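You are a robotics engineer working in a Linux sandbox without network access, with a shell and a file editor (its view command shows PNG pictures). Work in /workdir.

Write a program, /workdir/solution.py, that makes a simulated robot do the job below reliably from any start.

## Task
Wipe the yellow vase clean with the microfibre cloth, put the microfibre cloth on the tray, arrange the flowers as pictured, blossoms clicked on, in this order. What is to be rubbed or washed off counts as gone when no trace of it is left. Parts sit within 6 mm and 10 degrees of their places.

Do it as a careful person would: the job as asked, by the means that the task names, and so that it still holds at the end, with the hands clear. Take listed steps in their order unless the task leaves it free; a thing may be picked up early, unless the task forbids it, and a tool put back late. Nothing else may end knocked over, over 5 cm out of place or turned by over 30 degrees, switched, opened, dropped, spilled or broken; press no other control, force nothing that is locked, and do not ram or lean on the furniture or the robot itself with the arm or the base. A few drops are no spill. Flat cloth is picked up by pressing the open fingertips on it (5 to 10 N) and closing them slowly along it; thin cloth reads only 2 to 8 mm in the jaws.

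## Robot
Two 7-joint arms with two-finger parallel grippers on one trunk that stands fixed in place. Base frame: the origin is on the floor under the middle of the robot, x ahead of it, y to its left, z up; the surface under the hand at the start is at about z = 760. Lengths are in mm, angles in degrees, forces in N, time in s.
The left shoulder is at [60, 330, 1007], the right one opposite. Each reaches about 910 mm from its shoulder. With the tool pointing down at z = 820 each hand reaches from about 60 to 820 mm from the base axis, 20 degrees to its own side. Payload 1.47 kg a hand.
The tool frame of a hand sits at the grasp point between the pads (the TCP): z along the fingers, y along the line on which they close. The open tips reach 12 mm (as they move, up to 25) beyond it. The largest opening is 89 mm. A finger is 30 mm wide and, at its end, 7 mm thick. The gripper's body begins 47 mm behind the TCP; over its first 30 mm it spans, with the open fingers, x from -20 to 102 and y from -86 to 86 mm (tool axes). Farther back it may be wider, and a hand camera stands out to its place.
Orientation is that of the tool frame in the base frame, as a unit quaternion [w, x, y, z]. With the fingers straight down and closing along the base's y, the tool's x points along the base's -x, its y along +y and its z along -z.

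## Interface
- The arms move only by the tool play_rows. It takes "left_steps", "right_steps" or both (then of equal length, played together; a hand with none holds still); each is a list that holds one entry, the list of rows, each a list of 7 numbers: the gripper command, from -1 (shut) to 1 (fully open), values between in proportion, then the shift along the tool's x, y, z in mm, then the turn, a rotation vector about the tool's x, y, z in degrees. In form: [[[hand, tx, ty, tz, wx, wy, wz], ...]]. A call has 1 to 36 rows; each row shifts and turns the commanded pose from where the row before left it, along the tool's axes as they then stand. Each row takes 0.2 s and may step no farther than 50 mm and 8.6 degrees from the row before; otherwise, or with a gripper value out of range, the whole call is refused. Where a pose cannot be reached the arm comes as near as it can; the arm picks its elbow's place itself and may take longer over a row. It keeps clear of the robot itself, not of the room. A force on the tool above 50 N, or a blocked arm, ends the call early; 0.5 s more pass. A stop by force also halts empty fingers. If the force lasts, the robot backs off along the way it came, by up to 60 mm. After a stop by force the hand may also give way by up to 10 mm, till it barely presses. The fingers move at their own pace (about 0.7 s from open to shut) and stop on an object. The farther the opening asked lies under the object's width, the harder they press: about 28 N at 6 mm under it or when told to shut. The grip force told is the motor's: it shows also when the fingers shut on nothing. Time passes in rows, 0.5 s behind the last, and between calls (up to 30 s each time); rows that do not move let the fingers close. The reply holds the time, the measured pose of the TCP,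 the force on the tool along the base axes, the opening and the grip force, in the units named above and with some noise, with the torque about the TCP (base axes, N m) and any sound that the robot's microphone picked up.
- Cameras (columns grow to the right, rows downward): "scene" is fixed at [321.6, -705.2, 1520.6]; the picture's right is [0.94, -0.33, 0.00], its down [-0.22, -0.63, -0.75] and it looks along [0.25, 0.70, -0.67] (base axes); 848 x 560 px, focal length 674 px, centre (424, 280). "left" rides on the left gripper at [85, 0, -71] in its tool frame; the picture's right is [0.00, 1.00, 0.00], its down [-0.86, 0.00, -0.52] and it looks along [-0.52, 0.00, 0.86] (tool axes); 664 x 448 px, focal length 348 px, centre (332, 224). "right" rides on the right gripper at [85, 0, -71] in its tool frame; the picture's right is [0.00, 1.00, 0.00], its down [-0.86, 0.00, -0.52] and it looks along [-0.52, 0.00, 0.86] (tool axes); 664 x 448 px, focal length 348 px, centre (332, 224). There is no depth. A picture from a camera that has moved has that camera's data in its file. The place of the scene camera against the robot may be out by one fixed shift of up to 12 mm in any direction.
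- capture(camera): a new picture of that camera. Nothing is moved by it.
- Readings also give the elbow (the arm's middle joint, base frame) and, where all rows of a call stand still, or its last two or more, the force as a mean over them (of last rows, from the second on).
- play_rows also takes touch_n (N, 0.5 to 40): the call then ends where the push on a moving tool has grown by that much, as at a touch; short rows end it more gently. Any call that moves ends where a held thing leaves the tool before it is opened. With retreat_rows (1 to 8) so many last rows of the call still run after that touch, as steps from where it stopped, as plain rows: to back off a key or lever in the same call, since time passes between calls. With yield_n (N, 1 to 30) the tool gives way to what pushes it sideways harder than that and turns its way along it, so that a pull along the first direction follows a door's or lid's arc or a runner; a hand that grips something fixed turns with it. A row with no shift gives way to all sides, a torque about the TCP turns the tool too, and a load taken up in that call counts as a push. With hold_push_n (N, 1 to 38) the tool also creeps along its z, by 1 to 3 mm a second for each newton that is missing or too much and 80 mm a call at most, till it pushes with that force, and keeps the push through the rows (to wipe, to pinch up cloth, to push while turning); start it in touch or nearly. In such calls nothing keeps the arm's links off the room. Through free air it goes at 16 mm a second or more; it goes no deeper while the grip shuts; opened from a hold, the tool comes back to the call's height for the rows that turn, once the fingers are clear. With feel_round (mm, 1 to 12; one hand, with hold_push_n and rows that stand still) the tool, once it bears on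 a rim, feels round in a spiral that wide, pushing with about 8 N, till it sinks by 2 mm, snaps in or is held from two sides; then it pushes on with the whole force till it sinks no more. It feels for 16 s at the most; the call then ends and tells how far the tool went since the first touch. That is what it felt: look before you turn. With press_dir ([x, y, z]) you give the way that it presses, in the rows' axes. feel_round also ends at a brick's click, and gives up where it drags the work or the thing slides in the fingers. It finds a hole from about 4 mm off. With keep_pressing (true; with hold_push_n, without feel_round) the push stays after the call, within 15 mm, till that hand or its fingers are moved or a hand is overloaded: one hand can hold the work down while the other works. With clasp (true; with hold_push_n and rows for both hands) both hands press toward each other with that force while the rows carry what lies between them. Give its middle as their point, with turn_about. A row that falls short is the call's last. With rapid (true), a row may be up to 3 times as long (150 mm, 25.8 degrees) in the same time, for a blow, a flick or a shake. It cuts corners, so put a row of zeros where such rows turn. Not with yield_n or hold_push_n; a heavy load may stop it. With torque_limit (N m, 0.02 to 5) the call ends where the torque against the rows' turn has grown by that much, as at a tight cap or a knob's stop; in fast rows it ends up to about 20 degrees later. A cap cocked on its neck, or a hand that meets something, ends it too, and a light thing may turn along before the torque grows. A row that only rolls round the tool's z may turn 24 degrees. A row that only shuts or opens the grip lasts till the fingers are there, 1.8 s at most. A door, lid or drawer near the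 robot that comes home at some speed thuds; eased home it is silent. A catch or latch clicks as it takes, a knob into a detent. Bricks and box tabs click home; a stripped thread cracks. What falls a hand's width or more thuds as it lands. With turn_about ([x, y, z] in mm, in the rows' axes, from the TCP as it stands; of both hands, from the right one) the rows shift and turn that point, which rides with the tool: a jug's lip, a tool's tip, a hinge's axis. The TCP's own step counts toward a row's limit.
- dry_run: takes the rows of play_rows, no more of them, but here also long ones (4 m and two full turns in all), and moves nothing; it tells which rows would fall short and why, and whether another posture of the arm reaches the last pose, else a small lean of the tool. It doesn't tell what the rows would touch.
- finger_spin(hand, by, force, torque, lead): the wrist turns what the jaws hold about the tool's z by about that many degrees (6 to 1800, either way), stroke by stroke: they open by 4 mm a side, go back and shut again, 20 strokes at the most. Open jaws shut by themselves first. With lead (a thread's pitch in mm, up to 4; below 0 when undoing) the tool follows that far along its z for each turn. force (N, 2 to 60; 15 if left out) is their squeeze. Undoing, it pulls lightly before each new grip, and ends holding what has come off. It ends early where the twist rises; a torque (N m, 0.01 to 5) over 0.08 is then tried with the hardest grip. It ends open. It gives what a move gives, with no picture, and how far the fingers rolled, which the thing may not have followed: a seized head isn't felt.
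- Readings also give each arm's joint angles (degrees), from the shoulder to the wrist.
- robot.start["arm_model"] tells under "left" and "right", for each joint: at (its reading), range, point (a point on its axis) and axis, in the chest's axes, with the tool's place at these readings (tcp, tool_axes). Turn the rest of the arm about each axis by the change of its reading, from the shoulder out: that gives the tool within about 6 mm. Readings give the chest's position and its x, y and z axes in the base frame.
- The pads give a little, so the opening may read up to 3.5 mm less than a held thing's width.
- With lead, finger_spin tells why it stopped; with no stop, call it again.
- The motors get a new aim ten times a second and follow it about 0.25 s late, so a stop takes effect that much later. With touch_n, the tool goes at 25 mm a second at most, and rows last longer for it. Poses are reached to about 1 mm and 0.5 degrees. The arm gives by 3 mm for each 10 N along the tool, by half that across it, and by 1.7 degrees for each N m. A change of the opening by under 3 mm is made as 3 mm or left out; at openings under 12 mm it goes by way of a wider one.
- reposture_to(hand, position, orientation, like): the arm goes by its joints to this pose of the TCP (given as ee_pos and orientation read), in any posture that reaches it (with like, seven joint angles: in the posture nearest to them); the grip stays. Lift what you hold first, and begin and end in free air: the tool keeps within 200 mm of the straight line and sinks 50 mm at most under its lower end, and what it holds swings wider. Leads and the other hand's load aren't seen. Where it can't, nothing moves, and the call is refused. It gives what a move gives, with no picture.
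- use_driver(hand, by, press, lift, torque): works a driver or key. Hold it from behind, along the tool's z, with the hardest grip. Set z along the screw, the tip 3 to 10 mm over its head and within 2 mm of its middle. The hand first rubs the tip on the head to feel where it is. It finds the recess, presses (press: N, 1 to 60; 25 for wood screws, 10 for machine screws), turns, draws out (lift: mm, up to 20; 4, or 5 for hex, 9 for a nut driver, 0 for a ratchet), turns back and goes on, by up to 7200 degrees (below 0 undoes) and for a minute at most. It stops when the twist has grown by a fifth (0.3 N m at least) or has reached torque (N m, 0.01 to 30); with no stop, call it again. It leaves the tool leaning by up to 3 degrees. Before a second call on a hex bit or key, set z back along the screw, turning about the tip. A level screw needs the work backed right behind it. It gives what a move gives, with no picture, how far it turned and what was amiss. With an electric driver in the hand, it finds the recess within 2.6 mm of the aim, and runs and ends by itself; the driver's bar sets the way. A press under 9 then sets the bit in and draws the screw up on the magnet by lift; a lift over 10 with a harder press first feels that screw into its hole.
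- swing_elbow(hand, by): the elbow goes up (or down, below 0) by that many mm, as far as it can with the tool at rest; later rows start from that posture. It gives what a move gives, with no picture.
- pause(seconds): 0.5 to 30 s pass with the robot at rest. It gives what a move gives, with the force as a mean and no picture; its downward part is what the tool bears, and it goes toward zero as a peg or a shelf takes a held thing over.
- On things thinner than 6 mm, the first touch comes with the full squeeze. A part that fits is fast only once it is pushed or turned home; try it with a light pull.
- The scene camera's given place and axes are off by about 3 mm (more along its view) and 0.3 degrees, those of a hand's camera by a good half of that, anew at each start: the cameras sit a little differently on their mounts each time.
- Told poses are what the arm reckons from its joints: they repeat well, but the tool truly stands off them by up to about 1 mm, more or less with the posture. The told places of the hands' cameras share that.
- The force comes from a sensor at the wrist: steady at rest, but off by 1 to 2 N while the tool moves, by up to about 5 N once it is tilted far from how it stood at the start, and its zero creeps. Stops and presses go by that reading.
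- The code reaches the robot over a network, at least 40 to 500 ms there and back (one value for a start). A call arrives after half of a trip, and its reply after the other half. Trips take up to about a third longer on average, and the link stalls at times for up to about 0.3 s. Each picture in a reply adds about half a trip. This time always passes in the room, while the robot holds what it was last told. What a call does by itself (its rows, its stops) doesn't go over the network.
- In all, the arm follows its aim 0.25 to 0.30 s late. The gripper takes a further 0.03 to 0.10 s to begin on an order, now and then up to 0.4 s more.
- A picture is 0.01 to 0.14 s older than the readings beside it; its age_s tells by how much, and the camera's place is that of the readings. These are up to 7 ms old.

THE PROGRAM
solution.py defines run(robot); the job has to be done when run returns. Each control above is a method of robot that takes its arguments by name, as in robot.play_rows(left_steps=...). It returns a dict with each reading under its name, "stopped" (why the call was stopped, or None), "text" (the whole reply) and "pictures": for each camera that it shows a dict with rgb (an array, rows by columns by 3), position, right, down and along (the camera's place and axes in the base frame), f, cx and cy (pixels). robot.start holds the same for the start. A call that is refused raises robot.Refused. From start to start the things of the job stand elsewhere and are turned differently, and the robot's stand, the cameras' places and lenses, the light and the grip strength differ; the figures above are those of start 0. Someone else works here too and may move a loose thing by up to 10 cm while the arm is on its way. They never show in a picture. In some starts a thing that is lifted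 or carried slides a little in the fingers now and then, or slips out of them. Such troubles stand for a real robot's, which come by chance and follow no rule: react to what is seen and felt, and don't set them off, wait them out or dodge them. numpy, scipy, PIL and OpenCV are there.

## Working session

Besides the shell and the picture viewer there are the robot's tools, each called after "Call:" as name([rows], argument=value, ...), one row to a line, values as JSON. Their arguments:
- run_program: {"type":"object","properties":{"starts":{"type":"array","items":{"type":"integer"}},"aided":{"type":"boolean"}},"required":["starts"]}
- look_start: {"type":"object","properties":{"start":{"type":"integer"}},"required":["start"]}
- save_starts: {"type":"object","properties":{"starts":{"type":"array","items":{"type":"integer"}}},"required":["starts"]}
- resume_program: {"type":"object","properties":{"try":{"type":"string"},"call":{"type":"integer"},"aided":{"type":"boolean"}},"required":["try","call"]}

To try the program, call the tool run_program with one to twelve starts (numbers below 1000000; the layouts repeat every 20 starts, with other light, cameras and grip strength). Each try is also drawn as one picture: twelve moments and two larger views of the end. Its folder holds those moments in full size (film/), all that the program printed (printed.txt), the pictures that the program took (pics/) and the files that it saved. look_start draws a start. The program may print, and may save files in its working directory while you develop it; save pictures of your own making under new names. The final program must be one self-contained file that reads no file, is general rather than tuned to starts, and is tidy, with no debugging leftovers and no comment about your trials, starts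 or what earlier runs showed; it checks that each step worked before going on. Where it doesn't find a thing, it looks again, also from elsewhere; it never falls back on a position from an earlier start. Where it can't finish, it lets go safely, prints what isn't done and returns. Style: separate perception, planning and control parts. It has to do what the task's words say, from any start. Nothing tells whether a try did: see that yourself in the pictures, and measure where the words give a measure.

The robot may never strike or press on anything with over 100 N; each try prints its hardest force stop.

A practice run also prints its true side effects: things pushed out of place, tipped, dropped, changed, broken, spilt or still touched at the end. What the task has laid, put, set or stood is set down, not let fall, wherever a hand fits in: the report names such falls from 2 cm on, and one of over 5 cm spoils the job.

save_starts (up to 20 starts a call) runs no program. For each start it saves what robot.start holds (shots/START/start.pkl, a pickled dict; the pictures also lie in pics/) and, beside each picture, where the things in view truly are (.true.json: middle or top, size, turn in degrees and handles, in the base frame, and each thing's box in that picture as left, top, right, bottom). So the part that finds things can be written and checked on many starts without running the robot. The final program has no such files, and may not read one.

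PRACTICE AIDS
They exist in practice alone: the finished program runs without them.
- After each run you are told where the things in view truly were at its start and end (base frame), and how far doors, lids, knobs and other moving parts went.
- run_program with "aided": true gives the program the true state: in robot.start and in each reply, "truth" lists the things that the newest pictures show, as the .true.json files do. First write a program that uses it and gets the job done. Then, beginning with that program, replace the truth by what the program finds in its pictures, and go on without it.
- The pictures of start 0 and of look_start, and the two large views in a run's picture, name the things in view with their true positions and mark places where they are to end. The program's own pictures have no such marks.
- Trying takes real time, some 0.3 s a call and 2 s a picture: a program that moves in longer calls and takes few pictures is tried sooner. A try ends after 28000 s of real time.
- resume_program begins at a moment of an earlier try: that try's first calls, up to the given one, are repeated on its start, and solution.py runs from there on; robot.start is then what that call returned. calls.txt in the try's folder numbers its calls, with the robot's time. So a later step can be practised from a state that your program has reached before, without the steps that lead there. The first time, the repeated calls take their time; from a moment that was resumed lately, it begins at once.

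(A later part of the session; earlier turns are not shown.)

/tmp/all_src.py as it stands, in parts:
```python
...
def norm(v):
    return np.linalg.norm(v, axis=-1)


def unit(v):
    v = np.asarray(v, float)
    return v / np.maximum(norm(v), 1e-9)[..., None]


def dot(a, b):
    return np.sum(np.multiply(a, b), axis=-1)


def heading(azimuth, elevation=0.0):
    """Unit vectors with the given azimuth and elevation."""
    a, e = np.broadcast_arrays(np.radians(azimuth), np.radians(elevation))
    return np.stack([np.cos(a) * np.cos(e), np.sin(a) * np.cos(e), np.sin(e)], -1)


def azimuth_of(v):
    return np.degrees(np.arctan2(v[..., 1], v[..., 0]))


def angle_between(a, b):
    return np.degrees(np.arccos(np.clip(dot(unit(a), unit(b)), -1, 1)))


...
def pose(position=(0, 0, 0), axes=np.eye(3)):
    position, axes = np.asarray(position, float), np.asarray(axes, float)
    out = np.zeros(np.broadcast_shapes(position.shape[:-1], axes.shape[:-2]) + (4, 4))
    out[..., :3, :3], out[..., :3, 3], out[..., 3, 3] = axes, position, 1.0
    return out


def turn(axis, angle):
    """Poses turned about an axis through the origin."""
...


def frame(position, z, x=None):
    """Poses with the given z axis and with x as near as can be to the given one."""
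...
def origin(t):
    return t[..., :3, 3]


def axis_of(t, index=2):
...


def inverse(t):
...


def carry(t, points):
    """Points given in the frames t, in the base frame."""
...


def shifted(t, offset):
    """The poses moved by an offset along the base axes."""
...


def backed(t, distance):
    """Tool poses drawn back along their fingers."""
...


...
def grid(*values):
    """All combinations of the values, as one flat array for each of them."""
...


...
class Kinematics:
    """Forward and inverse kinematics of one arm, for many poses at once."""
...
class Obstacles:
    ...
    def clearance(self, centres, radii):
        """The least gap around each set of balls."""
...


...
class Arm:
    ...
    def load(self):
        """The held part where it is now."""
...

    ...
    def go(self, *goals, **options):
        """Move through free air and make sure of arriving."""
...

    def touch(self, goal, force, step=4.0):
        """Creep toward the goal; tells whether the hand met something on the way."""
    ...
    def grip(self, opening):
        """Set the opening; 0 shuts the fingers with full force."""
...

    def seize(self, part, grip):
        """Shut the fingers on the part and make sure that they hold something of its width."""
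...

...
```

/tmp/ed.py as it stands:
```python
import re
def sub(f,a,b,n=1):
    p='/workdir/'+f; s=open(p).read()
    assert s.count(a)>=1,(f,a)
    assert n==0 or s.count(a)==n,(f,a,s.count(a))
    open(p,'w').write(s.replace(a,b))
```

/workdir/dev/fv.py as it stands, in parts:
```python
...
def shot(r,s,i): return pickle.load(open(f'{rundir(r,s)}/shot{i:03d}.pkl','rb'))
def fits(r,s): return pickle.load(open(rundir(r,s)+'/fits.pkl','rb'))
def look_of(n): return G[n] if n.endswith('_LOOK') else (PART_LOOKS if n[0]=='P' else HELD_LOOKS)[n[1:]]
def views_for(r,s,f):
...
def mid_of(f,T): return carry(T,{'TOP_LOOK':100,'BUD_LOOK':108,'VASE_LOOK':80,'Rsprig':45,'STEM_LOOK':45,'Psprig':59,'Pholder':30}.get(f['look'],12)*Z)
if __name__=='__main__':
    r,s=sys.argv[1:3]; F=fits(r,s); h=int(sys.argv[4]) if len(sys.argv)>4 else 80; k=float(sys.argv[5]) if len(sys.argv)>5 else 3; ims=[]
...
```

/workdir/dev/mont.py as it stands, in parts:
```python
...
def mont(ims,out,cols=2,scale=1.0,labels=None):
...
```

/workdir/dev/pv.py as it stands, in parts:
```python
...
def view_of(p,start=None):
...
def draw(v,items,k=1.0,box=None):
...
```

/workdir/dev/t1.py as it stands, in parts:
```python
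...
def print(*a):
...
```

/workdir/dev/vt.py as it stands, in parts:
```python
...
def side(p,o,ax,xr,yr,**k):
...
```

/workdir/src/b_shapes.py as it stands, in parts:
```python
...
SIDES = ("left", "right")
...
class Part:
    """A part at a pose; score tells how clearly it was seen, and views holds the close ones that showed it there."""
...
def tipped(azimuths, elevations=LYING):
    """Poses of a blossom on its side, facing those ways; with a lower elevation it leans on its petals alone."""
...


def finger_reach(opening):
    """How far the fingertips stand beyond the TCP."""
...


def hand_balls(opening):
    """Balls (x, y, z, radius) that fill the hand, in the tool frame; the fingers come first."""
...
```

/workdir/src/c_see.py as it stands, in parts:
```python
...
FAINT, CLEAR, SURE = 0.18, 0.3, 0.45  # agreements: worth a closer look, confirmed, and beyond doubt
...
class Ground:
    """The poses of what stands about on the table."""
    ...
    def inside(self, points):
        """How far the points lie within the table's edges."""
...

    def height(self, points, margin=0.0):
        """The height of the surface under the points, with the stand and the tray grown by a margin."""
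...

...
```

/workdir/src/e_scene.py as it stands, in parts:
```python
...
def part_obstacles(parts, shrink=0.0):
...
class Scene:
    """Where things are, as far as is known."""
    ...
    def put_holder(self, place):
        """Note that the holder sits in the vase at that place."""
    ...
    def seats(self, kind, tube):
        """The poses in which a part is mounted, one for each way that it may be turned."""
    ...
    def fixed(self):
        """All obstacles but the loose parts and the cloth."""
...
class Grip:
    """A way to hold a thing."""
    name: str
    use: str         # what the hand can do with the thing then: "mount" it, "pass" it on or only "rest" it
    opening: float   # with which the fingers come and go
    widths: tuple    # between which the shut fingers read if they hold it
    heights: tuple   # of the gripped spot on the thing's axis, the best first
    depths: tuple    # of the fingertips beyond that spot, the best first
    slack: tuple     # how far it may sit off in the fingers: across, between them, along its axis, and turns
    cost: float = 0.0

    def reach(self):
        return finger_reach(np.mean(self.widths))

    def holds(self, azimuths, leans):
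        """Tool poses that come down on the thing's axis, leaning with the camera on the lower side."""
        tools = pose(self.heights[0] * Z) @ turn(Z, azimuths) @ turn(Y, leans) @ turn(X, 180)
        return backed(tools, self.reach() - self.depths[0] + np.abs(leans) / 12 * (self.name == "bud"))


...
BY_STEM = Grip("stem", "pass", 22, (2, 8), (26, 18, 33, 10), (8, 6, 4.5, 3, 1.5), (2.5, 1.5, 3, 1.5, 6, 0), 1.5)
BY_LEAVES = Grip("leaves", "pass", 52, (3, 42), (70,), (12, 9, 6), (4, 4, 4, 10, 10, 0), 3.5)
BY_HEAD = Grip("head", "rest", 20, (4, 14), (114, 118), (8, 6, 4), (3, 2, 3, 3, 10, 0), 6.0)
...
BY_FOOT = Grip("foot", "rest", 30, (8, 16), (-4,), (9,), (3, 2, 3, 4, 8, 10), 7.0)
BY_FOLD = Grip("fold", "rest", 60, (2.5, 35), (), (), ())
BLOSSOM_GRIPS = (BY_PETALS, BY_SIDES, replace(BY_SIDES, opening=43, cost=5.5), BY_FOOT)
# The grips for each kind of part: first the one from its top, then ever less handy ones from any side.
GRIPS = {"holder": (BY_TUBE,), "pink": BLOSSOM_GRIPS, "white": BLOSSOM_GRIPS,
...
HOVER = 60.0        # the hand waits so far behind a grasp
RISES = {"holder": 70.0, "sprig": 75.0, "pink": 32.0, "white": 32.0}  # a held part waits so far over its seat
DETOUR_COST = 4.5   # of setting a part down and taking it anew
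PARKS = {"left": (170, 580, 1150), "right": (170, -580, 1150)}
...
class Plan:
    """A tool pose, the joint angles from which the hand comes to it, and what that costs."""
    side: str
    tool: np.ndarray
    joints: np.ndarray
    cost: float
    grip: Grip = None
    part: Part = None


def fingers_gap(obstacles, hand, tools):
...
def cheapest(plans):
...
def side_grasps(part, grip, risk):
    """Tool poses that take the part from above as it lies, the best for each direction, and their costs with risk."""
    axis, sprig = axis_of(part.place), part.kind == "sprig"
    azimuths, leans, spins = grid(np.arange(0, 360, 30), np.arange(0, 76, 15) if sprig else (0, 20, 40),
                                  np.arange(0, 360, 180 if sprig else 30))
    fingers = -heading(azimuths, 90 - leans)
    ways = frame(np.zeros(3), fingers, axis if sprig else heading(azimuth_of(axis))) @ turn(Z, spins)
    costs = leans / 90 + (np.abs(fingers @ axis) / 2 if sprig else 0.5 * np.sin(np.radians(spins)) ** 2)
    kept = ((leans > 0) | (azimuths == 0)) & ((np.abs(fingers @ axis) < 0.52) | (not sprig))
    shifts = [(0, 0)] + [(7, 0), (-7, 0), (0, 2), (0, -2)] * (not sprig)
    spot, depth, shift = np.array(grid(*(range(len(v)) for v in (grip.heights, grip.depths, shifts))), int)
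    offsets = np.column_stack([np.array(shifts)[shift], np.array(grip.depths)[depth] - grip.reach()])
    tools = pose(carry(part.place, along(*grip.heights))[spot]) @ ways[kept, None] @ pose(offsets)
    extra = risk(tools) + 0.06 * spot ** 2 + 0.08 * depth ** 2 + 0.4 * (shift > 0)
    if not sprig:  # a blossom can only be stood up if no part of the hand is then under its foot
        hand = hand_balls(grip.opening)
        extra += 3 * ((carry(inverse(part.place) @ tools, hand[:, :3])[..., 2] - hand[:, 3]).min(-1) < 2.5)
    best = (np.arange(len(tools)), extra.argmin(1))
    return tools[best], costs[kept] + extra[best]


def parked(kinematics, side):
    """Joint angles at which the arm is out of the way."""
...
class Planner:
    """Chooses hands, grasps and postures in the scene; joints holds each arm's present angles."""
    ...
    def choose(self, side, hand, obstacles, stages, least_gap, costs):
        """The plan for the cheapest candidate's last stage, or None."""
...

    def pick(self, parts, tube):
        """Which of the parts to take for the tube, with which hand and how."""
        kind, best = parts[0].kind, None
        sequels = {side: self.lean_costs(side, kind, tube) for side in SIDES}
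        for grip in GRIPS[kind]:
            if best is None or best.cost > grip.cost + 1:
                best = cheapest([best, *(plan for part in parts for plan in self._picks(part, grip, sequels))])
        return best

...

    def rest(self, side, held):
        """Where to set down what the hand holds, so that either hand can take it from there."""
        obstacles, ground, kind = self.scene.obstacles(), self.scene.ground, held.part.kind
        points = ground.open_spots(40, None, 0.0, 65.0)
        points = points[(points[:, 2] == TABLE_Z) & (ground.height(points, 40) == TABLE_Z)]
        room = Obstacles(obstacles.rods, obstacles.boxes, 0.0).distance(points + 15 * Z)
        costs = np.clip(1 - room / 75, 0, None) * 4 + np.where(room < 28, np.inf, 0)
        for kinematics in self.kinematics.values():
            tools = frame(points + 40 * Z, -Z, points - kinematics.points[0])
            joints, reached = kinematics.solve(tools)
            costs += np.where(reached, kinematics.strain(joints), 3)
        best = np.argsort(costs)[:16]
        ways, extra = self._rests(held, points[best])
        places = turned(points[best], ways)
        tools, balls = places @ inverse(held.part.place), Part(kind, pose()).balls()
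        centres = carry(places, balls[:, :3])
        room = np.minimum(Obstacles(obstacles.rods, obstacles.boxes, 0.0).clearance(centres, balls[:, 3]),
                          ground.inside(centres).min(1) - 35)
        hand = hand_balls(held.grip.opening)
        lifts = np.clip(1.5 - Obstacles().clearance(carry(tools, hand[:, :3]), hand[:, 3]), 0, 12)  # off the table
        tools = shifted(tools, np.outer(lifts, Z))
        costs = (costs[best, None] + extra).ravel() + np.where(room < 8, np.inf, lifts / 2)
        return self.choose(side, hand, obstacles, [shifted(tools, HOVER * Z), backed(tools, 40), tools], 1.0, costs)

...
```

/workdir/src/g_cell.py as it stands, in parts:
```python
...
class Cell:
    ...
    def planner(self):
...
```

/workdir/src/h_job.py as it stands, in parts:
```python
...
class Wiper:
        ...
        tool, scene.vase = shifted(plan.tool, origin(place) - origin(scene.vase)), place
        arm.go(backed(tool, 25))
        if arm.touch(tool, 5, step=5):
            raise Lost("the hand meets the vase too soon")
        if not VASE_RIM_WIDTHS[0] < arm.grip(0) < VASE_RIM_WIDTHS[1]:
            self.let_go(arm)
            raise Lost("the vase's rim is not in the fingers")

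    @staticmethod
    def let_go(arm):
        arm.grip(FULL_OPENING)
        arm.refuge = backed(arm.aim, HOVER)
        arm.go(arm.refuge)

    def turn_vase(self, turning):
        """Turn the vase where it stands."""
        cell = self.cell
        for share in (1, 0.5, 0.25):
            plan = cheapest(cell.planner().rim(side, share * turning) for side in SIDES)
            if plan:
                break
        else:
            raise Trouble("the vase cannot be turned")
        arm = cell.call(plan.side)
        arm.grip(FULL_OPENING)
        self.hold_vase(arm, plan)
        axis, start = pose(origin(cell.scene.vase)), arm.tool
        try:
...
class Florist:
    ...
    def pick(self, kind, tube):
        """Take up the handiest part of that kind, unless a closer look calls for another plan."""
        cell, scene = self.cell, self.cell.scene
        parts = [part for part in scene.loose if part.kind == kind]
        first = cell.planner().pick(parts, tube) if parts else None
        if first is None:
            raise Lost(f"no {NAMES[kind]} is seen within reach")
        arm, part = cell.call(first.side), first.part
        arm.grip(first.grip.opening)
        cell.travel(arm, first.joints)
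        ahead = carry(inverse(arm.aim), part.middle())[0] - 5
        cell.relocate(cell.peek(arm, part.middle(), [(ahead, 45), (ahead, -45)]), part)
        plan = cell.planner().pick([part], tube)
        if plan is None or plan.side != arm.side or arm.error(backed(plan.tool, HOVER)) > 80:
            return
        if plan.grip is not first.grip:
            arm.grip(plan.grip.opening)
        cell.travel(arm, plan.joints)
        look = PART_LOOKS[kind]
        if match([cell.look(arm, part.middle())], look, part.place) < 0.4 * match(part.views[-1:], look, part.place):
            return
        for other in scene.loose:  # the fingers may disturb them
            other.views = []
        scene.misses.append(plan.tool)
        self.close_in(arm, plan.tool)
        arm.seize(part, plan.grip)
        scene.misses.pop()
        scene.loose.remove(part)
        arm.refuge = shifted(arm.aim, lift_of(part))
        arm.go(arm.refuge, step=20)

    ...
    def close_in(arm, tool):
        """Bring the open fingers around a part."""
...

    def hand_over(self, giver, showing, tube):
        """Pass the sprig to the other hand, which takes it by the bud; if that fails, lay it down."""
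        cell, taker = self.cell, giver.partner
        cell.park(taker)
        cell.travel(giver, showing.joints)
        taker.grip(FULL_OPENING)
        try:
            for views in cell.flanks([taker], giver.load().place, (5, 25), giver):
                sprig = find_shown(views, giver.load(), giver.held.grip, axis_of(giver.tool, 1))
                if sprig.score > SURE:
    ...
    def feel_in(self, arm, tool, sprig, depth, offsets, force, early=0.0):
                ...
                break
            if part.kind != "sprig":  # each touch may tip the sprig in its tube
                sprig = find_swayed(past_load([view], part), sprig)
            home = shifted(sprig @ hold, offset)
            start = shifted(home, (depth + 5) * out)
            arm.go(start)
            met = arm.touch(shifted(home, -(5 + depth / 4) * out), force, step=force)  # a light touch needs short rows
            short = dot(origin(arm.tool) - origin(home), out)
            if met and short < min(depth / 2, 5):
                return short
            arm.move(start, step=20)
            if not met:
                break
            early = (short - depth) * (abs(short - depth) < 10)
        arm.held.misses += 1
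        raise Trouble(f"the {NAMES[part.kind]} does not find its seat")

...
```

```bash
cd /workdir; cat dev/pl.py; python dev/pl.py 019,020,021,022,023 | cut -c1-220; grep -v "#" runs/023_start1015/log.txt | awk '$1>330 && $1<383' | grep -v "flank ->" | cut -c1-150
```

```text
import sys,glob,re
for d in sorted(glob.glob(f'/workdir/runs/{sys.argv[1]}_start*')):
    L=open(d+'/log.txt').read().split('\n'); out=[]; cur=None
    for l in L:
        w=l.split()
        if len(w)<3: continue
        if w[2]=='PLANT': cur=[w[3]+w[4]]; out.append(cur)
        elif w[2] in('PICK','CLICK','SET_DOWN','SEEK','HAND_OVER','SURVEY'): cur=None
        elif cur is not None and w[2]=='touch': cur.append('%.1f'%(float(w[5])-12.5))
        elif cur is not None and 'find_held' in l: cur.append('(%s %s)'%(w[6],re.search(r'd (\[.*?\])',l).group(1).replace(' ','')))
    print(d[-9:],' | '.join(' '.join(c) for c in out))
 333.2  1315   touch -> True 12.47 
 340.1  1327   fit10 find_planted BUD_LOOK 4@53 0.78 d [0.2, -0.3, 0.6] [-1.2, 2.1, 0.6] err [-0.3 -1.4  2. ] tilt 1/3
 340.1  1327 PICK sprig 1
 340.1  1328   pick -> r bud30 c2.1 [528, -288, 796] t64 a20
 348.8  1340   relocate -> fit11 sprig 0.43 [ 509. -321.  786.] err [ 6.  24.1  9.8] tilt 126/87
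 348.8  1340   pick -> r stem22 c2.6 [518, -299, 821] t15 a115
 348.8  1340 PICK sprig 1
 348.8  1341   pick -> r bud30 c2.5 [316, -317, 806] t64 a20
 363.1  1359   relocate -> fit12 sprig 0.69 [ 312. -250.  787.] err [ 1.6 -3.   1.5] tilt 78/79
 363.1  1359   pick -> r bud30 c1.7 [321, -315, 807] t62 a20
 367.9  1365   touch -> False 0.52 
 369.1  1368   seize -> right bud 11.5
 374.1  1377 PLANT 1 r  c0.4 [418, 11, 1010] t21 
 382.1  1394   fit13 find_held STEM_LOOK 5@64 0.56 d [2.6, 5.4, -0.9] [-0.0, 1.1, 0.1] err [-0.1  2.5  8.3] tilt 19/19
 382.1  1394   fit14 near Pholder 5@64 0.65 d [4.1, 0.7, -0.0] [4.1, 0.7, -0.0] err [2.3 1.3 1.4] tilt 0/0
```

```bash
cd /workdir; for r in 020 021 022 023; do python dev/pl.py $r | sed -E 's/\([^)]*\) ?//g' | cut -c1-200; done; cd dev; python fv.py 023 1015 13,12l,11 70 2.6
```

```text
_start209 
_start134 0l 1.4 | 1l 2.2 | 2r 2.0 | 4l 0.5 | 3l 29.0 28.5 28.9 29.0 28.8 21.5 | 3l 28.0 29.0 23.5 4.2
_start136 0l 1.4 | 4l -0.2 | 1r 1.4 | 3l 1.0 | 2l 2.0
_start138 0l 0.1 | 4l 1.1 | 1l 2.1 | 3r -0.6 | 2l 3.1
_start161 0l -2.8 | 4l 26.5 0.9 | 1l -1.9 | 3l -2.8 | 2r -1.0
_start162 0l 0.2 | 4l -0.5 | 1r 0.8 | 3l 0.9 | 2r -1.6
_start163 0l 3.0
_start169 0l -2.3 | 4l -1.9 | 1l 1.1 | 3l -2.7 | 2r -4.0
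_start172 0l -0.7 | 1l -0.5 | 2l -1.2 | 4r -1.7 | 3l -0.1
start1001 0l -2.8 | 4l -0.8 | 1l -3.4 | 3r -1.2 | 2r -0.0
start1003 0r -0.5 | 1l 29.8 29.1 29.4 28.1 30.6 26.9 | 1l 5.2 5.1 5.1 34.7 0.1 | 2l 30.6 28.5 -3.5 | 2l -0.6
start1004 0r 0.9 | 2l 27.2 0.1 | 3l 0.1 | 1l 30.1 28.8 28.5 -1.5 | 4r 26.9 -0.8
start1006 0l 27.8 1.7 | 4l -0.5 | 1l -1.0 | 3r 26.9 26.4 29.5 31.3 -1.3 | 2l 0.9
start1007 0l 2.7 | 1l -1.2 | 2l -2.1 | 4l -2.1 | 3l 26.1 28.4 29.9 27.5 29.4 29.1 | 3l 0.4
start1009 0l -0.8 | 4l 0.9 | 1l 0.0 | 3r -0.7 | 2r -1.2
start1011 0l 26.8 -1.3 | 4l -3.6 | 1r 1.8 | 3l -1.8 | 2l 1.0
start1014 0l 27.9 29.0 29.1 29.1 -1.0 | 1l 27.2 29.0 28.8 -1.3 | 2l -2.7 | 4r -4.3 | 3l 25.0 1.9
start1000 0l -2.5 | 1l -0.7 | 2l -0.7 | 4l -1.1 | 3r -1.6
start1002 0l 1.2 | 4l 1.0 | 1r 0.6 | 3l 2.6 | 2r 0.6
start1010 0l -1.8 | 1l -1.3 | 2l -1.3 | 4l -0.8 | 3l -1.4
start1013 0r 0.8 | 4l -0.9 | 1l -1.3 | 3r 0.8
start1015 0r -0.0 | 1r 6.2 5.9 | 1r 6.1 5.8 6.1 6.1 5.9 6.1 | 1r 5.4 5.3 5.2 35.2 29.4 28.8 | 1l 24.3 28.2 | 1l -3.8 | 2l -3.3 | 4l 25.0 -1.5 | 3l 22.7 1.0
start1017 0r 0.8 | 2l 0.9 | 3r 29.5 0.2 | 1r -2.1 | 4r 28.8 29.3 | 4r 28.7 29.1 29.1 -1.1
start1019 0l 2.6 | 4l 2.0 | 1l -0.3 | 3l 1.3 | 2l 0.6
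start1023 0r -1.3 | 1l -0.8 | 2l -1.6 | 4r -1.9 | 3l -1.1
start1027 0r 1.5 | 1l -1.2 | 2l -0.4 | 4l 0.0 | 3l 0.7
start1029 0l 0.0 | 4l -1.0 | 1l 0.9 | 3r -0.8 | 2r -1.4
```

View /workdir/v/m.png

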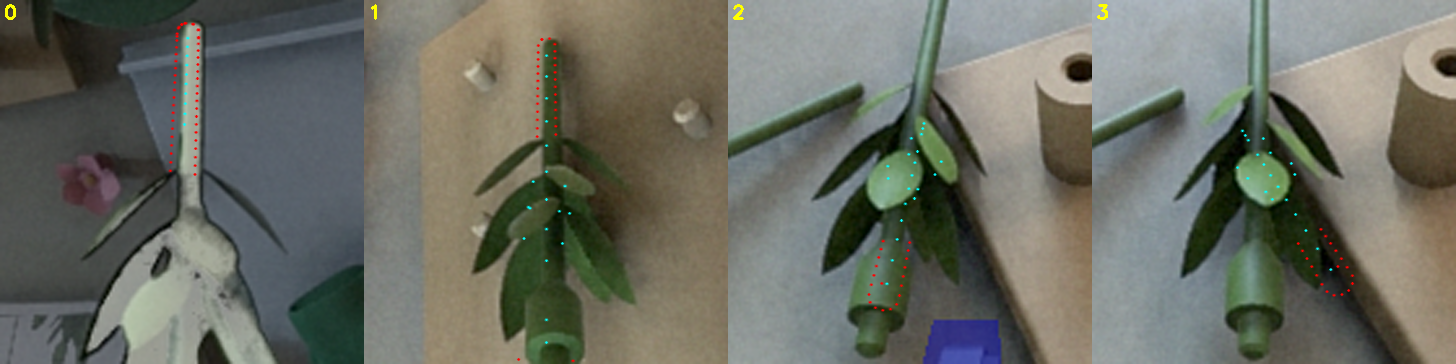

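```bash
cd /workdir; sed -n '/^class Obstacles/,/^class Reach/p' src/d_plan.py; sed -n '/^class Ground/,/^# ====/p' src/c_see.py | head -90; sed -n '/^def refit_part/,/^def track/p' src/c_see.py
```

```text
class Obstacles:
    """The table top with rods (two ends, radius) and boxes (pose, half sizes) on it."""

    def __init__(self, rods=(), boxes=(), floor=TABLE_Z):
        self.rods, self.boxes, self.floor = list(rods), list(boxes), floor

    def __add__(self, other):
        return Obstacles(self.rods + other.rods, self.boxes + other.boxes, max(self.floor, other.floor))

    def near(self, point, radius):
        """Those of the obstacles that come so near to the point."""
        rods = [(a, b, r) for a, b, r in self.rods if norm(point - (a + b) / 2) < radius + r + norm(b - a) / 2]
        boxes = [box for box in self.boxes if Obstacles(boxes=[box], floor=0.0).distance(point) < radius]
        return Obstacles(rods, boxes, self.floor)

    def distance(self, points):
        """Distance of each point from the nearest surface."""
        flat = points.reshape(-1, 3).astype(np.float32)
        least = flat[:, 2] - self.floor
        if self.rods:
            starts, ends, radii = (np.array(v, np.float32) for v in zip(*self.rods))
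            spans = ends - starts
            lengths = np.maximum(dot(spans, spans), 1e-6)
            centre = flat.mean(0)
            starts = starts - centre
            for i in range(0, len(flat), 8000):
                part = flat[i:i + 8000] - centre
                along = part @ spans.T - dot(starts, spans)
                share = np.clip(along / lengths, 0, 1)
                square = (dot(part, part)[:, None] - 2 * part @ starts.T + dot(starts, starts)
                          - share * (2 * along - share * lengths))
                gaps = np.sqrt(np.maximum(square, 0)) - radii
                least[i:i + 8000] = np.minimum(least[i:i + 8000], gaps.min(1))
        for place, half in self.boxes:
            excess = np.abs(carry(inverse(place), flat)) - half
            least = np.minimum(least, norm(np.maximum(excess, 0)) + np.minimum(excess.max(1), 0))
        return least.reshape(points.shape[:-1])

    def clearance(self, centres, radii):
        """The least gap around each set of balls."""
        return (self.distance(centres) - radii).min(-1)


@dataclass
class Reach:
class Ground:
    """The poses of what stands about on the table."""
    table: np.ndarray
    stand: np.ndarray
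    tray: np.ndarray
    leaflet: np.ndarray
    bottle: np.ndarray

    @classmethod
    def find(cls, views, known=None):
        """Find it all; what is hidden now counts as unmoved, if it is known."""
        places = {"table": known.table if known else find_table(views)}
        for name, finder, least in (("stand", find_stand, 0.25), ("tray", find_tray, 0.25),
                                    ("leaflet", find_leaflet, 0.2), ("bottle", find_bottle, 0.08)):
            place, score = finder(views)
            if score < least and not known:
                raise Trouble(f"the {name} is not seen")
            places[name] = place if score >= least else getattr(known, name)
        return cls(**places)

    def inside(self, points):
        """How far the points lie within the table's edges."""
        on_table = carry(inverse(self.table), points)
        return np.minimum(on_table[..., :2].min(-1), TABLE_WIDTH - on_table[..., 1])

    def height(self, points, margin=0.0):
        """The height of the surface under the points, with the stand and the tray grown by a margin."""
        heights = np.full(np.shape(points)[:-1], TABLE_Z)
        for place, size in ((self.tray, TRAY_SIZE), (self.stand, STAND_SIZE)):
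            inside = (np.abs(carry(inverse(place), points))[..., :2] < size[:2] / 2 + margin).all(-1)
            heights = np.where(inside, TABLE_Z + size[2], heights)
        return heights

    def settle(self, part):
        """Lift the part's pose out of the surface that it lies on."""
        points = carry(part.place, np.vstack(PART_LOOKS[part.kind].pieces))
        part.place = shifted(part.place, np.clip((self.height(points, -5) - points[:, 2]).max(), 0, 5) * Z)
        return part

    def open_spots(self, step, around, radius, margin):
        """Points on the surfaces where a loose thing may lie; near an edge on both levels."""
        points = spots(step, around, radius)
        by_leaflet = carry(inverse(self.leaflet), points)
        points = points[(self.inside(points) > margin) & (points[:, 0] < FARTHEST)
                        & ((by_leaflet[:, 0] < LEAFLET_FACE[0, 0] - margin)
                           | (np.abs(by_leaflet[:, 1]) > LEAFLET_FACE[1, 1] + margin))]
        levels = [points * (1, 1, 0) + np.outer(self.height(points, edge), Z) for edge in (-20, 20)]
        return np.unique(np.vstack(levels), axis=0)


def holder_finder(views, kind, points):
    """A search for the holder, upright or leaning, with its underside near one of the points."""
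    places = pose(coloured(views, "green", points + 25 * Z, 0.0) - 25 * Z)
    rough = replace(PART_LOOKS[kind], cues=[])
    leans = np.vstack([[np.eye(4)], turn(heading(np.arange(0, 360, 45)), 12)])
    variants = (pose(25 * Z) @ leans[:, None] @ turn(Z, np.arange(0, 90, 10)) @ pose(-25 * Z)).reshape(-1, 4, 4)

    def best(views):
        starts = search(views, [Cue("holder", ring(32, 25), ring(46, 20))], places, 2, 30, 0.0)
        place, _ = best_fit(views, rough, starts, (5, 5, 6, 12, 12, 0), pivot=25, widths=(5, 4, 3, 3, 2, 2))
        if place is None:
            return None, 0.0
        starts = search(views, HOLDER_LOOK.cues, place @ variants, 4, 6, points=origin(HOLDER_MOUTHS))
        return best_fit(views, HOLDER_LOOK, starts, (2, 2, 3, 7, 7, 6), pivot=25)

    return best


def sprig_finder(views, kind, points):
    """A search for a sprig that stands or lies with its leaves over one of the points."""
    line = along(5, 15, 25, 35, 104, 112)
    cues = [SPRIG_BODY, Cue("green", np.vstack([line, line]), np.vstack([line + 10 * Y, line - 10 * Y]))]
    postures = []
    for height, elevation, step in ((14, 8, 10), (28, 22, 10), (20, -19, 10), (64, 85, 60)):
        ways = frame(np.zeros(3), heading(np.arange(0, 360, step), elevation)) @ pose(-65 * Z)
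        places = turned(coloured(views, "green", points + height * Z, 0.0), ways)
        postures.append(places[np.argsort(-agreement(views, [cues] * len(views), places))[:1500]])

    def best(views):
        starts = np.vstack([search(views, cues, places, 2, 15, points=along(0, 118)) for places in postures])
        starts = search(views, cues, starts, 6, 5, points=along(0, 118))
        return best_fit(views, PART_LOOKS[kind], starts, (5, 3, 4, 5, 7, 0), pivot=60)

    return best


def blossom_finder(views, colour, points):
    """A search for a blossom of that colour that stands, lies or is upside down at one of the points."""
    look, rolls = PART_LOOKS[colour], turn(Z, np.arange(0, 72, 18))
    ways = np.vstack([rolls, pose(PETAL_TOP * Z) @ turn(X, 180) @ rolls, tipped(np.arange(0, 360, 20))])
def refit_part(views, part, size=1.0):
    """The part as the views show it near its pose."""
    spread = {"holder": (3, 3, 3, 4, 4, 5), "sprig": (3, 3, 3, 4, 4, 0)}.get(part.kind, (2.5, 2.5, 2.5, 4, 4, 8))
    return Part(part.kind, *fit(views, PART_LOOKS[part.kind], part.place, np.multiply(spread, size),
                                PART_MIDDLES[part.kind]))


def track(views, look, place, spread, pivot, across=None):
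```

```bash
cd /workdir; python - <<'EOF'
exec(open('/tmp/ed.py').read())
sub('src/h_job.py','if met and short < min(depth / 2, 5):','if met and short < depth / 2:')
sub('src/e_scene.py','''BY_FOLD = Grip("fold", "rest", 60, (2.5, 35), (), (), ())
''','''BY_FOLD = Grip("fold", "rest", 60, (2.5, 35), (), (), ())
BY_TIPS = Grip("tips", "shove", 0, (), (), (), ())
''')
sub('src/e_scene.py','''    use: str         # what the hand can do with the thing then: "mount" it, "pass" it on or only "rest" it''','''    use: str         # what the hand can do with the thing then: "mount", "pass", "rest" or only "shove" it''')
sub('src/e_scene.py','(70,), (12, 9, 6), (4, 4, 4, 10, 10, 0), 3.5)','(70,), (12, 9, 6), (4, 4, 4, 10, 10, 0), 3.5)')
sub('src/e_scene.py','if sprig else (0, 20, 40),','if sprig else (0, 20, 40, 60),')
sub('src/e_scene.py','''    grip: Grip = None
    part: Part = None
''','''    grip: Grip = None
    part: Part = None
    way: np.ndarray = None  # along which the part is to be shoved
''')
sub('src/e_scene.py','''DETOUR_COST = 4.5 ''','''SHOVE = 40.0        # a part is pushed so far at a time
DETOUR_COST = 4.5 ''')
sub('src/e_scene.py','''    def pick(self, parts, tube):
''','''    def fetch(self, parts, tube):
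        """How to take one of the parts for the tube, or else how to push one into the open."""
        return self.pick(parts, tube) or cheapest(plan for part in parts if part.score > CLEAR
                                                  for plan in self._shoves(part, tube))

    def pick(self, parts, tube):
''')
sub('src/e_scene.py','''    def rest(self, side, held):
''','''    def _shoves(self, part, tube):
        scene, hand, balls = self.scene, hand_balls(0), part.balls()
        others = [other for other in scene.loose if other is not part]
        obstacles, thickest = scene.fixed() + part_obstacles(others), balls[balls[:, 3] > 5]
        spot = thickest[thickest[:, 3] > thickest[0, 3] - 1, :3].mean(0) * (1, 1, 0)
        azimuths, leans, spins, heights = grid(np.arange(0, 360, 30), (0, 25, 45, 65), (0, 90, 180, 270), (5, 10, 15))
        for way in SHOVE * heading(np.arange(0, 360, 30)):
            path = balls[:, :3] + np.multiply.outer((0.1, 0.4, 0.7, 1), way)[:, None] + 3 * Z
            if obstacles.clearance(path, balls[:, 3]).min() < -2 or scene.ground.inside(path).min() < 60:
                continue
            behind = (dot(spot - thickest[:, :3], unit(way)) + thickest[:, 3]).max()
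            tips = spot - (behind + 12) * unit(way) + np.outer(scene.ground.height(spot) + heights, Z)
            tools = backed(frame(tips, -heading(azimuths, 90 - leans), way) @ turn(Z, spins), finger_reach(0))
            free = np.min([fingers_gap(part_obstacles([part]), hand, backed(tools, back)) for back in (0, 20)], 0) > 1
            costs = np.where(free, leans / 60 + heights / 15 + np.abs(axis_of(tools, 0) @ unit(way)), np.inf)
            costs += sum(2 * (norm(origin(tools) - origin(miss)) < 12) for miss in scene.misses)
            stages = [backed(tools, HOVER), tools, shifted(tools, way), backed(shifted(tools, way), HOVER), tools]
            plan = cheapest(self.choose(side, hand, obstacles, stages, 1.5, costs) for side in SIDES)
            if plan:
                moved = Part(part.kind, shifted(part.place, way))
                after = Planner(replace(scene, loose=[*others, moved]), self.kinematics, self.joints).pick([moved], tube)
                cost = after.cost if after else 20 - min(norm((spot + way - origin(scene.vase))[:2]), 150) / 15
                yield replace(plan, cost=plan.cost + cost, grip=BY_TIPS, part=part, way=way)

    def rest(self, side, held):
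''')
sub('src/h_job.py','first = cell.planner().pick(parts, tube) if parts else None','first = cell.planner().fetch(parts, tube) if parts else None')
sub('src/h_job.py','plan = cell.planner().pick([part], tube)','plan = cell.planner().fetch([part], tube)')
sub('src/h_job.py','''        self.close_in(arm, plan.tool)
        arm.seize(part, plan.grip)
''','''        self.close_in(arm, plan.tool)
        if plan.grip is BY_TIPS:
            return self.shove(arm, part, plan.way)
        arm.seize(part, plan.grip)
''')
sub('src/h_job.py','''    def hand_over(self, giver, showing, tube):
''','''    @staticmethod
    def shove(arm, part, way):
        """Push the part along with the shut fingertips that stand behind it."""
        start = arm.aim
        arm.touch(shifted(start, way), 5, step=5)
        part.place, part.views = shifted(part.place, 0.8 * (origin(arm.aim) - origin(start))), []
        clear = shifted(arm.aim, -5 * unit(way))
        arm.refuge = backed(clear, HOVER)
        arm.go(clear, arm.refuge, step=20)

    def hand_over(self, giver, showing, tube):
''')
EOF
cat > dev/x14.py <<'EOF'
from fv import *
np.set_printoptions(suppress=True,precision=1,linewidth=200)
def setup(n,vase,ntubes=5):
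    D=pickle.load(open(f'/workdir/v/scene{n}.pkl','rb')); start=pickle.load(open(f'/workdir/shots/{n}/start.pkl','rb'))
    K={a:Kinematics(start,a) for a in SIDES}; J={a:parked(K[a],a) for a in SIDES}
    sc=Scene(Ground(**D['ground']),D['vase']); sc.put_holder(pose((*vase,882))@turn(Z,45))
    for k in range(ntubes): sc.sprigs[k]=inverse(sc.holder)@sc.seats('sprig',k)[0]
    return D,sc,Planner(sc,K,J)
def chain(P,p,tube):
    out=[]
    for _ in range(4):
        t=time.time(); pl=P.fetch([p],tube)
        if pl is None: out.append('NONE %.0fs'%(time.time()-t)); break
        out.append('%s %s c%.1f t%.0f %s %.0fs'%(pl.side[0],pl.grip.name,pl.cost,angle_between(axis_of(pl.tool),-Z),'' if pl.way is None else 'az%.0f'%azimuth_of(pl.way),time.time()-t))
        if pl.way is None: break
        p.place=shifted(p.place,0.85*pl.way)
    return ' | '.join(out)
if __name__=='__main__':
    D,sc,P=setup(13,(478,86)); del sc.sprigs[2]
    p=Part('sprig',fits('023','1013')[37]['after']); sc.loose=[Part(k,q) for k,q in D['parts'] if k in('pink','white')]+[p]
    print(chain(P,p,2))
    D,sc,P=setup(10,origin(pickle.load(open('/workdir/v/scene10.pkl','rb'))['vase'])[:2]); del sc.sprigs[3]
    p=Part('sprig',fits('023','1010')[33]['after']); sc.loose=[Part(k,q) for k,q in D['parts'] if k in('pink','white')]+[p]
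    print(chain(P,p,3))
    D,sc,P=setup(15,(385,-35)); sc.blossoms={0,1,2}
    for r in (63,85):
      for az in range(0,360,45):
        p=Part('pink',pose(np.array((385,-35,760))+r*heading(az))@tipped(float(az*7%360))); sc.loose=[p]
        if sc.fixed().clearance(p.balls()[:,:3]+3*Z,p.balls()[:,3])<-1: print(r,az,'blocked'); continue
        print(r,az,chain(P,p,4),flush=True)
EOF
cd dev; python x14.py
```

```text
l tips c5.9 t25 az30 1s | r stem c3.9 t15  0s
l stem c3.7 t0  0s
63 0 r tips c16.6 t25 az90 5s | r tips c15.1 t25 az90 5s | l tips c10.7 t25 az90 4s | l sides c8.9 t20  1s
63 45 blocked
63 90 l tips c18.5 t45 az180 4s | r tips c10.6 t25 az30 8s | l sides c9.5 t20  1s
63 135 blocked
63 180 l sides c6.9 t20  1s
63 225 blocked
63 270 NONE 2s
63 315 blocked
85 0 blocked
85 45 r tips c10.6 t25 az90 4s | l sides c9.1 t20  1s
85 90 l sides c8.9 t20  2s
85 135 r sides c11.3 t20  2s
85 180 l sides c5.9 t20  1s
85 225 l sides c11.2 t40  2s
85 270 l sides c8.7 t20  2s
85 315 r tips c13.7 t25 az-90 5s | NONE 2s
```

```bash
cd /workdir; q(){ echo "== $1"; grep -v "#" runs/023_start$1/log.txt | grep -B${3:-5} -E "$2" | grep -v "flank ->" | cut -c1-140; }; q 1010 "shut to" 5; q 1017 "shut to" 5; q 1023 "shut to|not where" 6; q 1015 "cloth is not" 4
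```

```text
== 1010
 864.1  2563 PICK sprig 3
 864.1  2564   pick -> r stem14 c4.6 [559, 12, 799] t0 a88
 897.6  2604   relocate -> fit42 sprig 0.63 [560.  43. 778.] err [ 1.8 -2.   0.7] tilt 88/88
 897.6  2605   pick -> r stem22 c3.3 [559, 10, 799] t0 a88
 904.6  2616   touch -> False 0.74 
 906.9  2624 PRINT Trouble: the right hand shut to 0.0 mm on the sprig's stem.
 908.5  2626 PICK sprig 3
 908.5  2627   pick -> r stem22 c7.3 [559, 10, 799] t0 a88
 915.5  2640   relocate -> fit43 sprig 0.63 [560.  43. 777.] err [ 1.5 -1.8  0.4] tilt 88/88
 915.5  2641   pick -> r stem22 c7.1 [559, 10, 799] t0 a88
 921.4  2649   touch -> False 0.71 
 923.7  2654 PRINT Trouble: the right hand shut to 0.0 mm on the sprig's stem.
== 1017
 375.6  1372 PICK sprig 3
 375.6  1373   pick -> l stem22 c3.1 [367, -274, 799] t0 a79
 386.8  1388   relocate -> fit17 sprig 0.68 [ 392. -287.  786.] err [-2.5 -0.2  0.8] tilt 79/79
 386.8  1388   pick -> l stem22 c3.2 [372, -269, 801] t15 a79
 392.4  1394   touch -> False 0.64 
 395.3  1398 PRINT Trouble: the left hand shut to 0.0 mm on the sprig's stem.
== 1023
 744.1  2051   fit32 find_held STEM_LOOK 5@110 0.63 d [-2.3, -1.0, 1.1] [3.2, -2.0, 1.3] err [ 1.   3.  -3.1] tilt 20/20
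 744.1  2052   fit33 near Pholder 5@110 0.53 d [0.6, 2.4, -0.4] [0.6, 2.4, -0.4] err [ 2.2  2.8 -2.4] tilt 0/0
 751.5  2068   touch -> True 11.4 
 762.7  2089   fit34 find_planted BUD_LOOK 4@115 0.65 d [0.5, 0.8, -0.4] [-2.1, -3.7, -2.4] err [ 0.5  3.  -2.9] tilt 23/23
 762.7  2089 PICK white 0
 762.7  2094   pick -> l sides50 c6.7 [581, 159, 803] t20 a20
 778.0  2139 PRINT Trouble: the white blossom is not where it was seen.
--
 934.7  2433   survey -> pi 0.47 pi 0.41 pi 0.34 pi 0.32
 934.7  2433 PICK pink 1
 934.7  2434   pick -> l petals50 c0.7 [328, -145, 795] t10 a10
 962.6  2477   relocate -> fit43 pink 0.65 [ 324. -143.  772.] err [-0.9  0.4  1.2] tilt 2/0
 962.6  2477   pick -> l petals50 c0.2 [327, -143, 795] t11 a10
 969.6  2488   touch -> False 0.46 
 973.4  2493 PRINT Trouble: the left hand shut to 0.0 mm on the pink blossom's petals.
--
1202.9  2920   pick -> r sides50 c7.6 [539, -252, 809] t20 a19
1202.9  2920 PICK pink 4
1202.9  2922   pick -> r sides50 c7.6 [539, -252, 809] t20 a19
1216.8  2942   relocate -> fit57 pink 0.50 [ 539. -242.  784.] err [ 1.5 -2.8  1.3] tilt 3/0
1216.8  2943   pick -> r sides50 c7.8 [544, -248, 809] t20 a19
1225.7  2954   touch -> False 0.39 snap
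1229.1  2959 PRINT Trouble: the right hand shut to 10.4 mm on the pink blossom's sides.
== 1015
 184.0  1038   fit2 hold_vase VASE_LOOK 1@17 0.49 d [0.2, -1.1, 0.0] [0.2, -1.1, 0.0] err [ 2.8 -1.3  0. ] tilt 0/0
 186.8  1042   touch -> False 0.57 
 196.1  1060   turn_vase -> -10.01
 196.1  1060 CHECK_CLOTH
 197.9  1065 PRINT Trouble: the cloth is not seen.
```

```bash
cd /workdir; g(){ awk -v a=$2 -v b=$3 '$1>a && $1<b' runs/023_start$1/log.txt | cut -c1-150; }; g 1023 962 990; echo; g 1023 1216 1250;  cd dev; cat > x15.py <<'EOF'
from fv import *
ims=[]
for s,i in ((1010,42),(1017,17),(1023,43),(1023,57)):
    F=fits('023',s); f=F[i]; V=views_for('023',s,f); last=f['shots'][-1][0]
    for v in (V[-1],view_of(shot('023',s,last+1)),view_of(shot('023',s,last+4))):
        ims.append(draw(v,[(look_of(f['look']),f['after'])],2.4,(carry(f['after'],(45 if 'sprig' in f['look'] else 12)*Z),75)))
mont(ims,'/workdir/v/m.png',3,1.0)
EOF
python x15.py
```

```text
 962.6  2474    #518 play l [337.4, -149.8, 854.6] F [0.7, 1.2, 0.5] w 50.4 q [56, 30, 3, 94, 4, 65, 27]   
 962.6  2476    #519 shot 146 left
 962.6  2477   relocate -> fit43 pink 0.65 [ 324. -143.  772.] err [-0.9  0.4  1.2] tilt 2/0
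 962.6  2477   pick -> l petals50 c0.2 [327, -143, 795] t11 a10
 965.6  2481    #520 repo l [338.2, -147.2, 854.0] F [0.6, 1.0, 0.1] w 50.4 q [55, 29, 3, 95, 6, 64, 27]   
 965.6  2483    #521 shot 147 left
 969.6  2488    #522 play l [326.8, -143.0, 795.0] F [0.7, 1.1, 0.1] w 50.4 q [55, 32, 4, 101, 6, 56, 26] {'touch_n': 4}  
 969.6  2488   touch -> False 0.46 
 971.8  2491    #523 play l [327.0, -143.0, 795.5] F [0.7, 1.1, 0.1] w 0.0 q [55, 32, 4, 101, 6, 56, 26]   
 973.4  2493    #524 play l [327.0, -143.0, 795.5] F [0.7, 1.1, 0.2] w 50.0 q [55, 32, 4, 101, 6, 56, 26]   
 973.4  2493 PRINT Trouble: the left hand shut to 0.0 mm on the pink blossom's petals.
 975.0  2495    #525 play l [338.1, -147.3, 854.5] F [0.9, 1.2, -0.1] w 50.0 q [54, 29, 4, 95, 6, 65, 27]   
 975.0  2495 PICK pink 1
 975.0  2496   pick -> l petals50 c1.3 [326, -144, 795] t10 a10
 976.6  2498    #526 play l [338.0, -147.4, 854.4] F [0.8, 1.2, -0.1] w 50.0 q [54, 29, 4, 95, 6, 65, 27]   
 978.4  2501    #527 repo l [332.4, -152.6, 854.9] F [0.4, 1.3, 0.1] w 50.0 q [59, 30, 1, 93, 1, 67, -4]   
 979.9  2503    #528 play l [291.0, -169.3, 856.6] F [0.2, 1.3, 0.1] w 50.0 q [62, 29, 3, 94, 1, 66, 0]   
 979.9  2504    #529 shot 148 left
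 982.4  2507    #530 play l [370.7, -130.3, 853.5] F [0.7, 1.2, 0.2] w 50.0 q [55, 30, 1, 93, 0, 67, -8]   
 982.4  2508    #531 shot 149 left
 984.5  2511    #532 play l [332.2, -152.3, 854.8] F [0.7, 1.5, 0.1] w 50.0 q [58, 30, 2, 93, 0, 67, -4]   
 984.5  2512    #533 shot 150 left
 984.5  2515   relocate -> fit44 pink 0.63 [348. -67. 772.] err [ 0.4 -0.7  1. ] tilt 0/0
 984.5  2516   pick -> l petals50 c0.2 [349, -69, 795] t10 a10
 984.5  2516 PICK pink 1
 984.5  2516   pick -> l petals50 c0.2 [349, -69, 795] t10 a10
 989.1  2521    #534 play l [332.3, -152.4, 854.8] F [0.6, 1.5, 0.2] w 50.0 q [58, 30, 2, 93, 0, 67, -4]   

1216.8  2939    #674 play r [549.1, -269.2, 864.9] F [-0.4, 0.9, -0.6] w 49.6 q [-2, 18, 2, 110, 19, 63, 112]   
1216.8  2941    #675 shot 192 right
1216.8  2942   relocate -> fit57 pink 0.50 [ 539. -242.  784.] err [ 1.5 -2.8  1.3] tilt 3/0
1216.8  2943   pick -> r sides50 c7.8 [544, -248, 809] t20 a19
1221.4  2947    #676 repo r [554.3, -265.3, 865.6] F [-0.7, 0.5, -0.9] w 49.6 q [0, 19, 0, 109, 20, 63, 131]   
1221.4  2948    #677 shot 193 right
1225.7  2954    #678 play r [544.2, -247.8, 809.2] F [-0.4, 0.6, -0.5] w 49.6 q [0, 23, 3, 114, 21, 54, 130] {'touch_n': 4}  
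1225.7  2954   touch -> False 0.39 snap
1227.3  2957    #679 play r [546.0, -246.7, 814.6] F [-1.6, 1.8, 8.4] w 10.4 q [0, 23, 3, 114, 21, 55, 130]   
1229.1  2959    #680 play r [545.8, -246.9, 814.7] F [-0.5, 0.6, -0.8] w 50.4 q [0, 23, 3, 114, 21, 55, 130]   
1229.1  2959 PRINT Trouble: the right hand shut to 10.4 mm on the pink blossom's sides.
1230.7  2961    #681 play r [552.7, -266.3, 860.1] F [-0.7, 0.7, -1.0] w 50.4 q [-1, 20, 2, 110, 19, 62, 132]   
1230.7  2961 PICK pink 4
1230.7  2963   pick -> r sides50 c9.0 [550, -245, 809] t20 a19
1233.7  2967    #682 play r [552.8, -266.1, 860.0] F [-0.3, 0.5, -0.8] w 50.4 q [-1, 20, 2, 110, 19, 62, 132]   
1237.8  2971    #683 repo r [560.0, -262.7, 865.3] F [-0.9, 0.8, -0.9] w 50.4 q [-4, 20, 5, 108, 18, 63, -18]   
1239.2  2974    #684 play r [554.4, -307.1, 852.3] F [-0.8, 0.9, -0.9] w 50.4 q [-7, 21, 3, 109, 17, 63, -23]   
1239.2  2975    #685 shot 194 right
1242.4  2978    #686 play r [543.3, -222.8, 880.7] F [-0.5, 0.5, -0.7] w 50.4 q [-1, 17, 7, 111, 18, 63, -13]   
1242.4  2979    #687 shot 195 right
1245.3  2982    #688 play r [559.9, -263.5, 865.1] F [-0.8, 0.4, -0.8] w 50.4 q [-4, 20, 5, 108, 18, 63, -18]   
1245.3  2984    #689 shot 196 right
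1245.3  2985   relocate -> fit58 pink 0.37 [ 542. -237.  783.] err [ 2.3 -1.1  2.4] tilt 69/69
1245.3  2986   pick -> r sides50 c8.6 [534, -224, 802] t20 a50
1245.3  2986 PICK pink 4
1245.3  2989   pick -> r sides50 c8.6 [534, -224, 802] t20 a50
```

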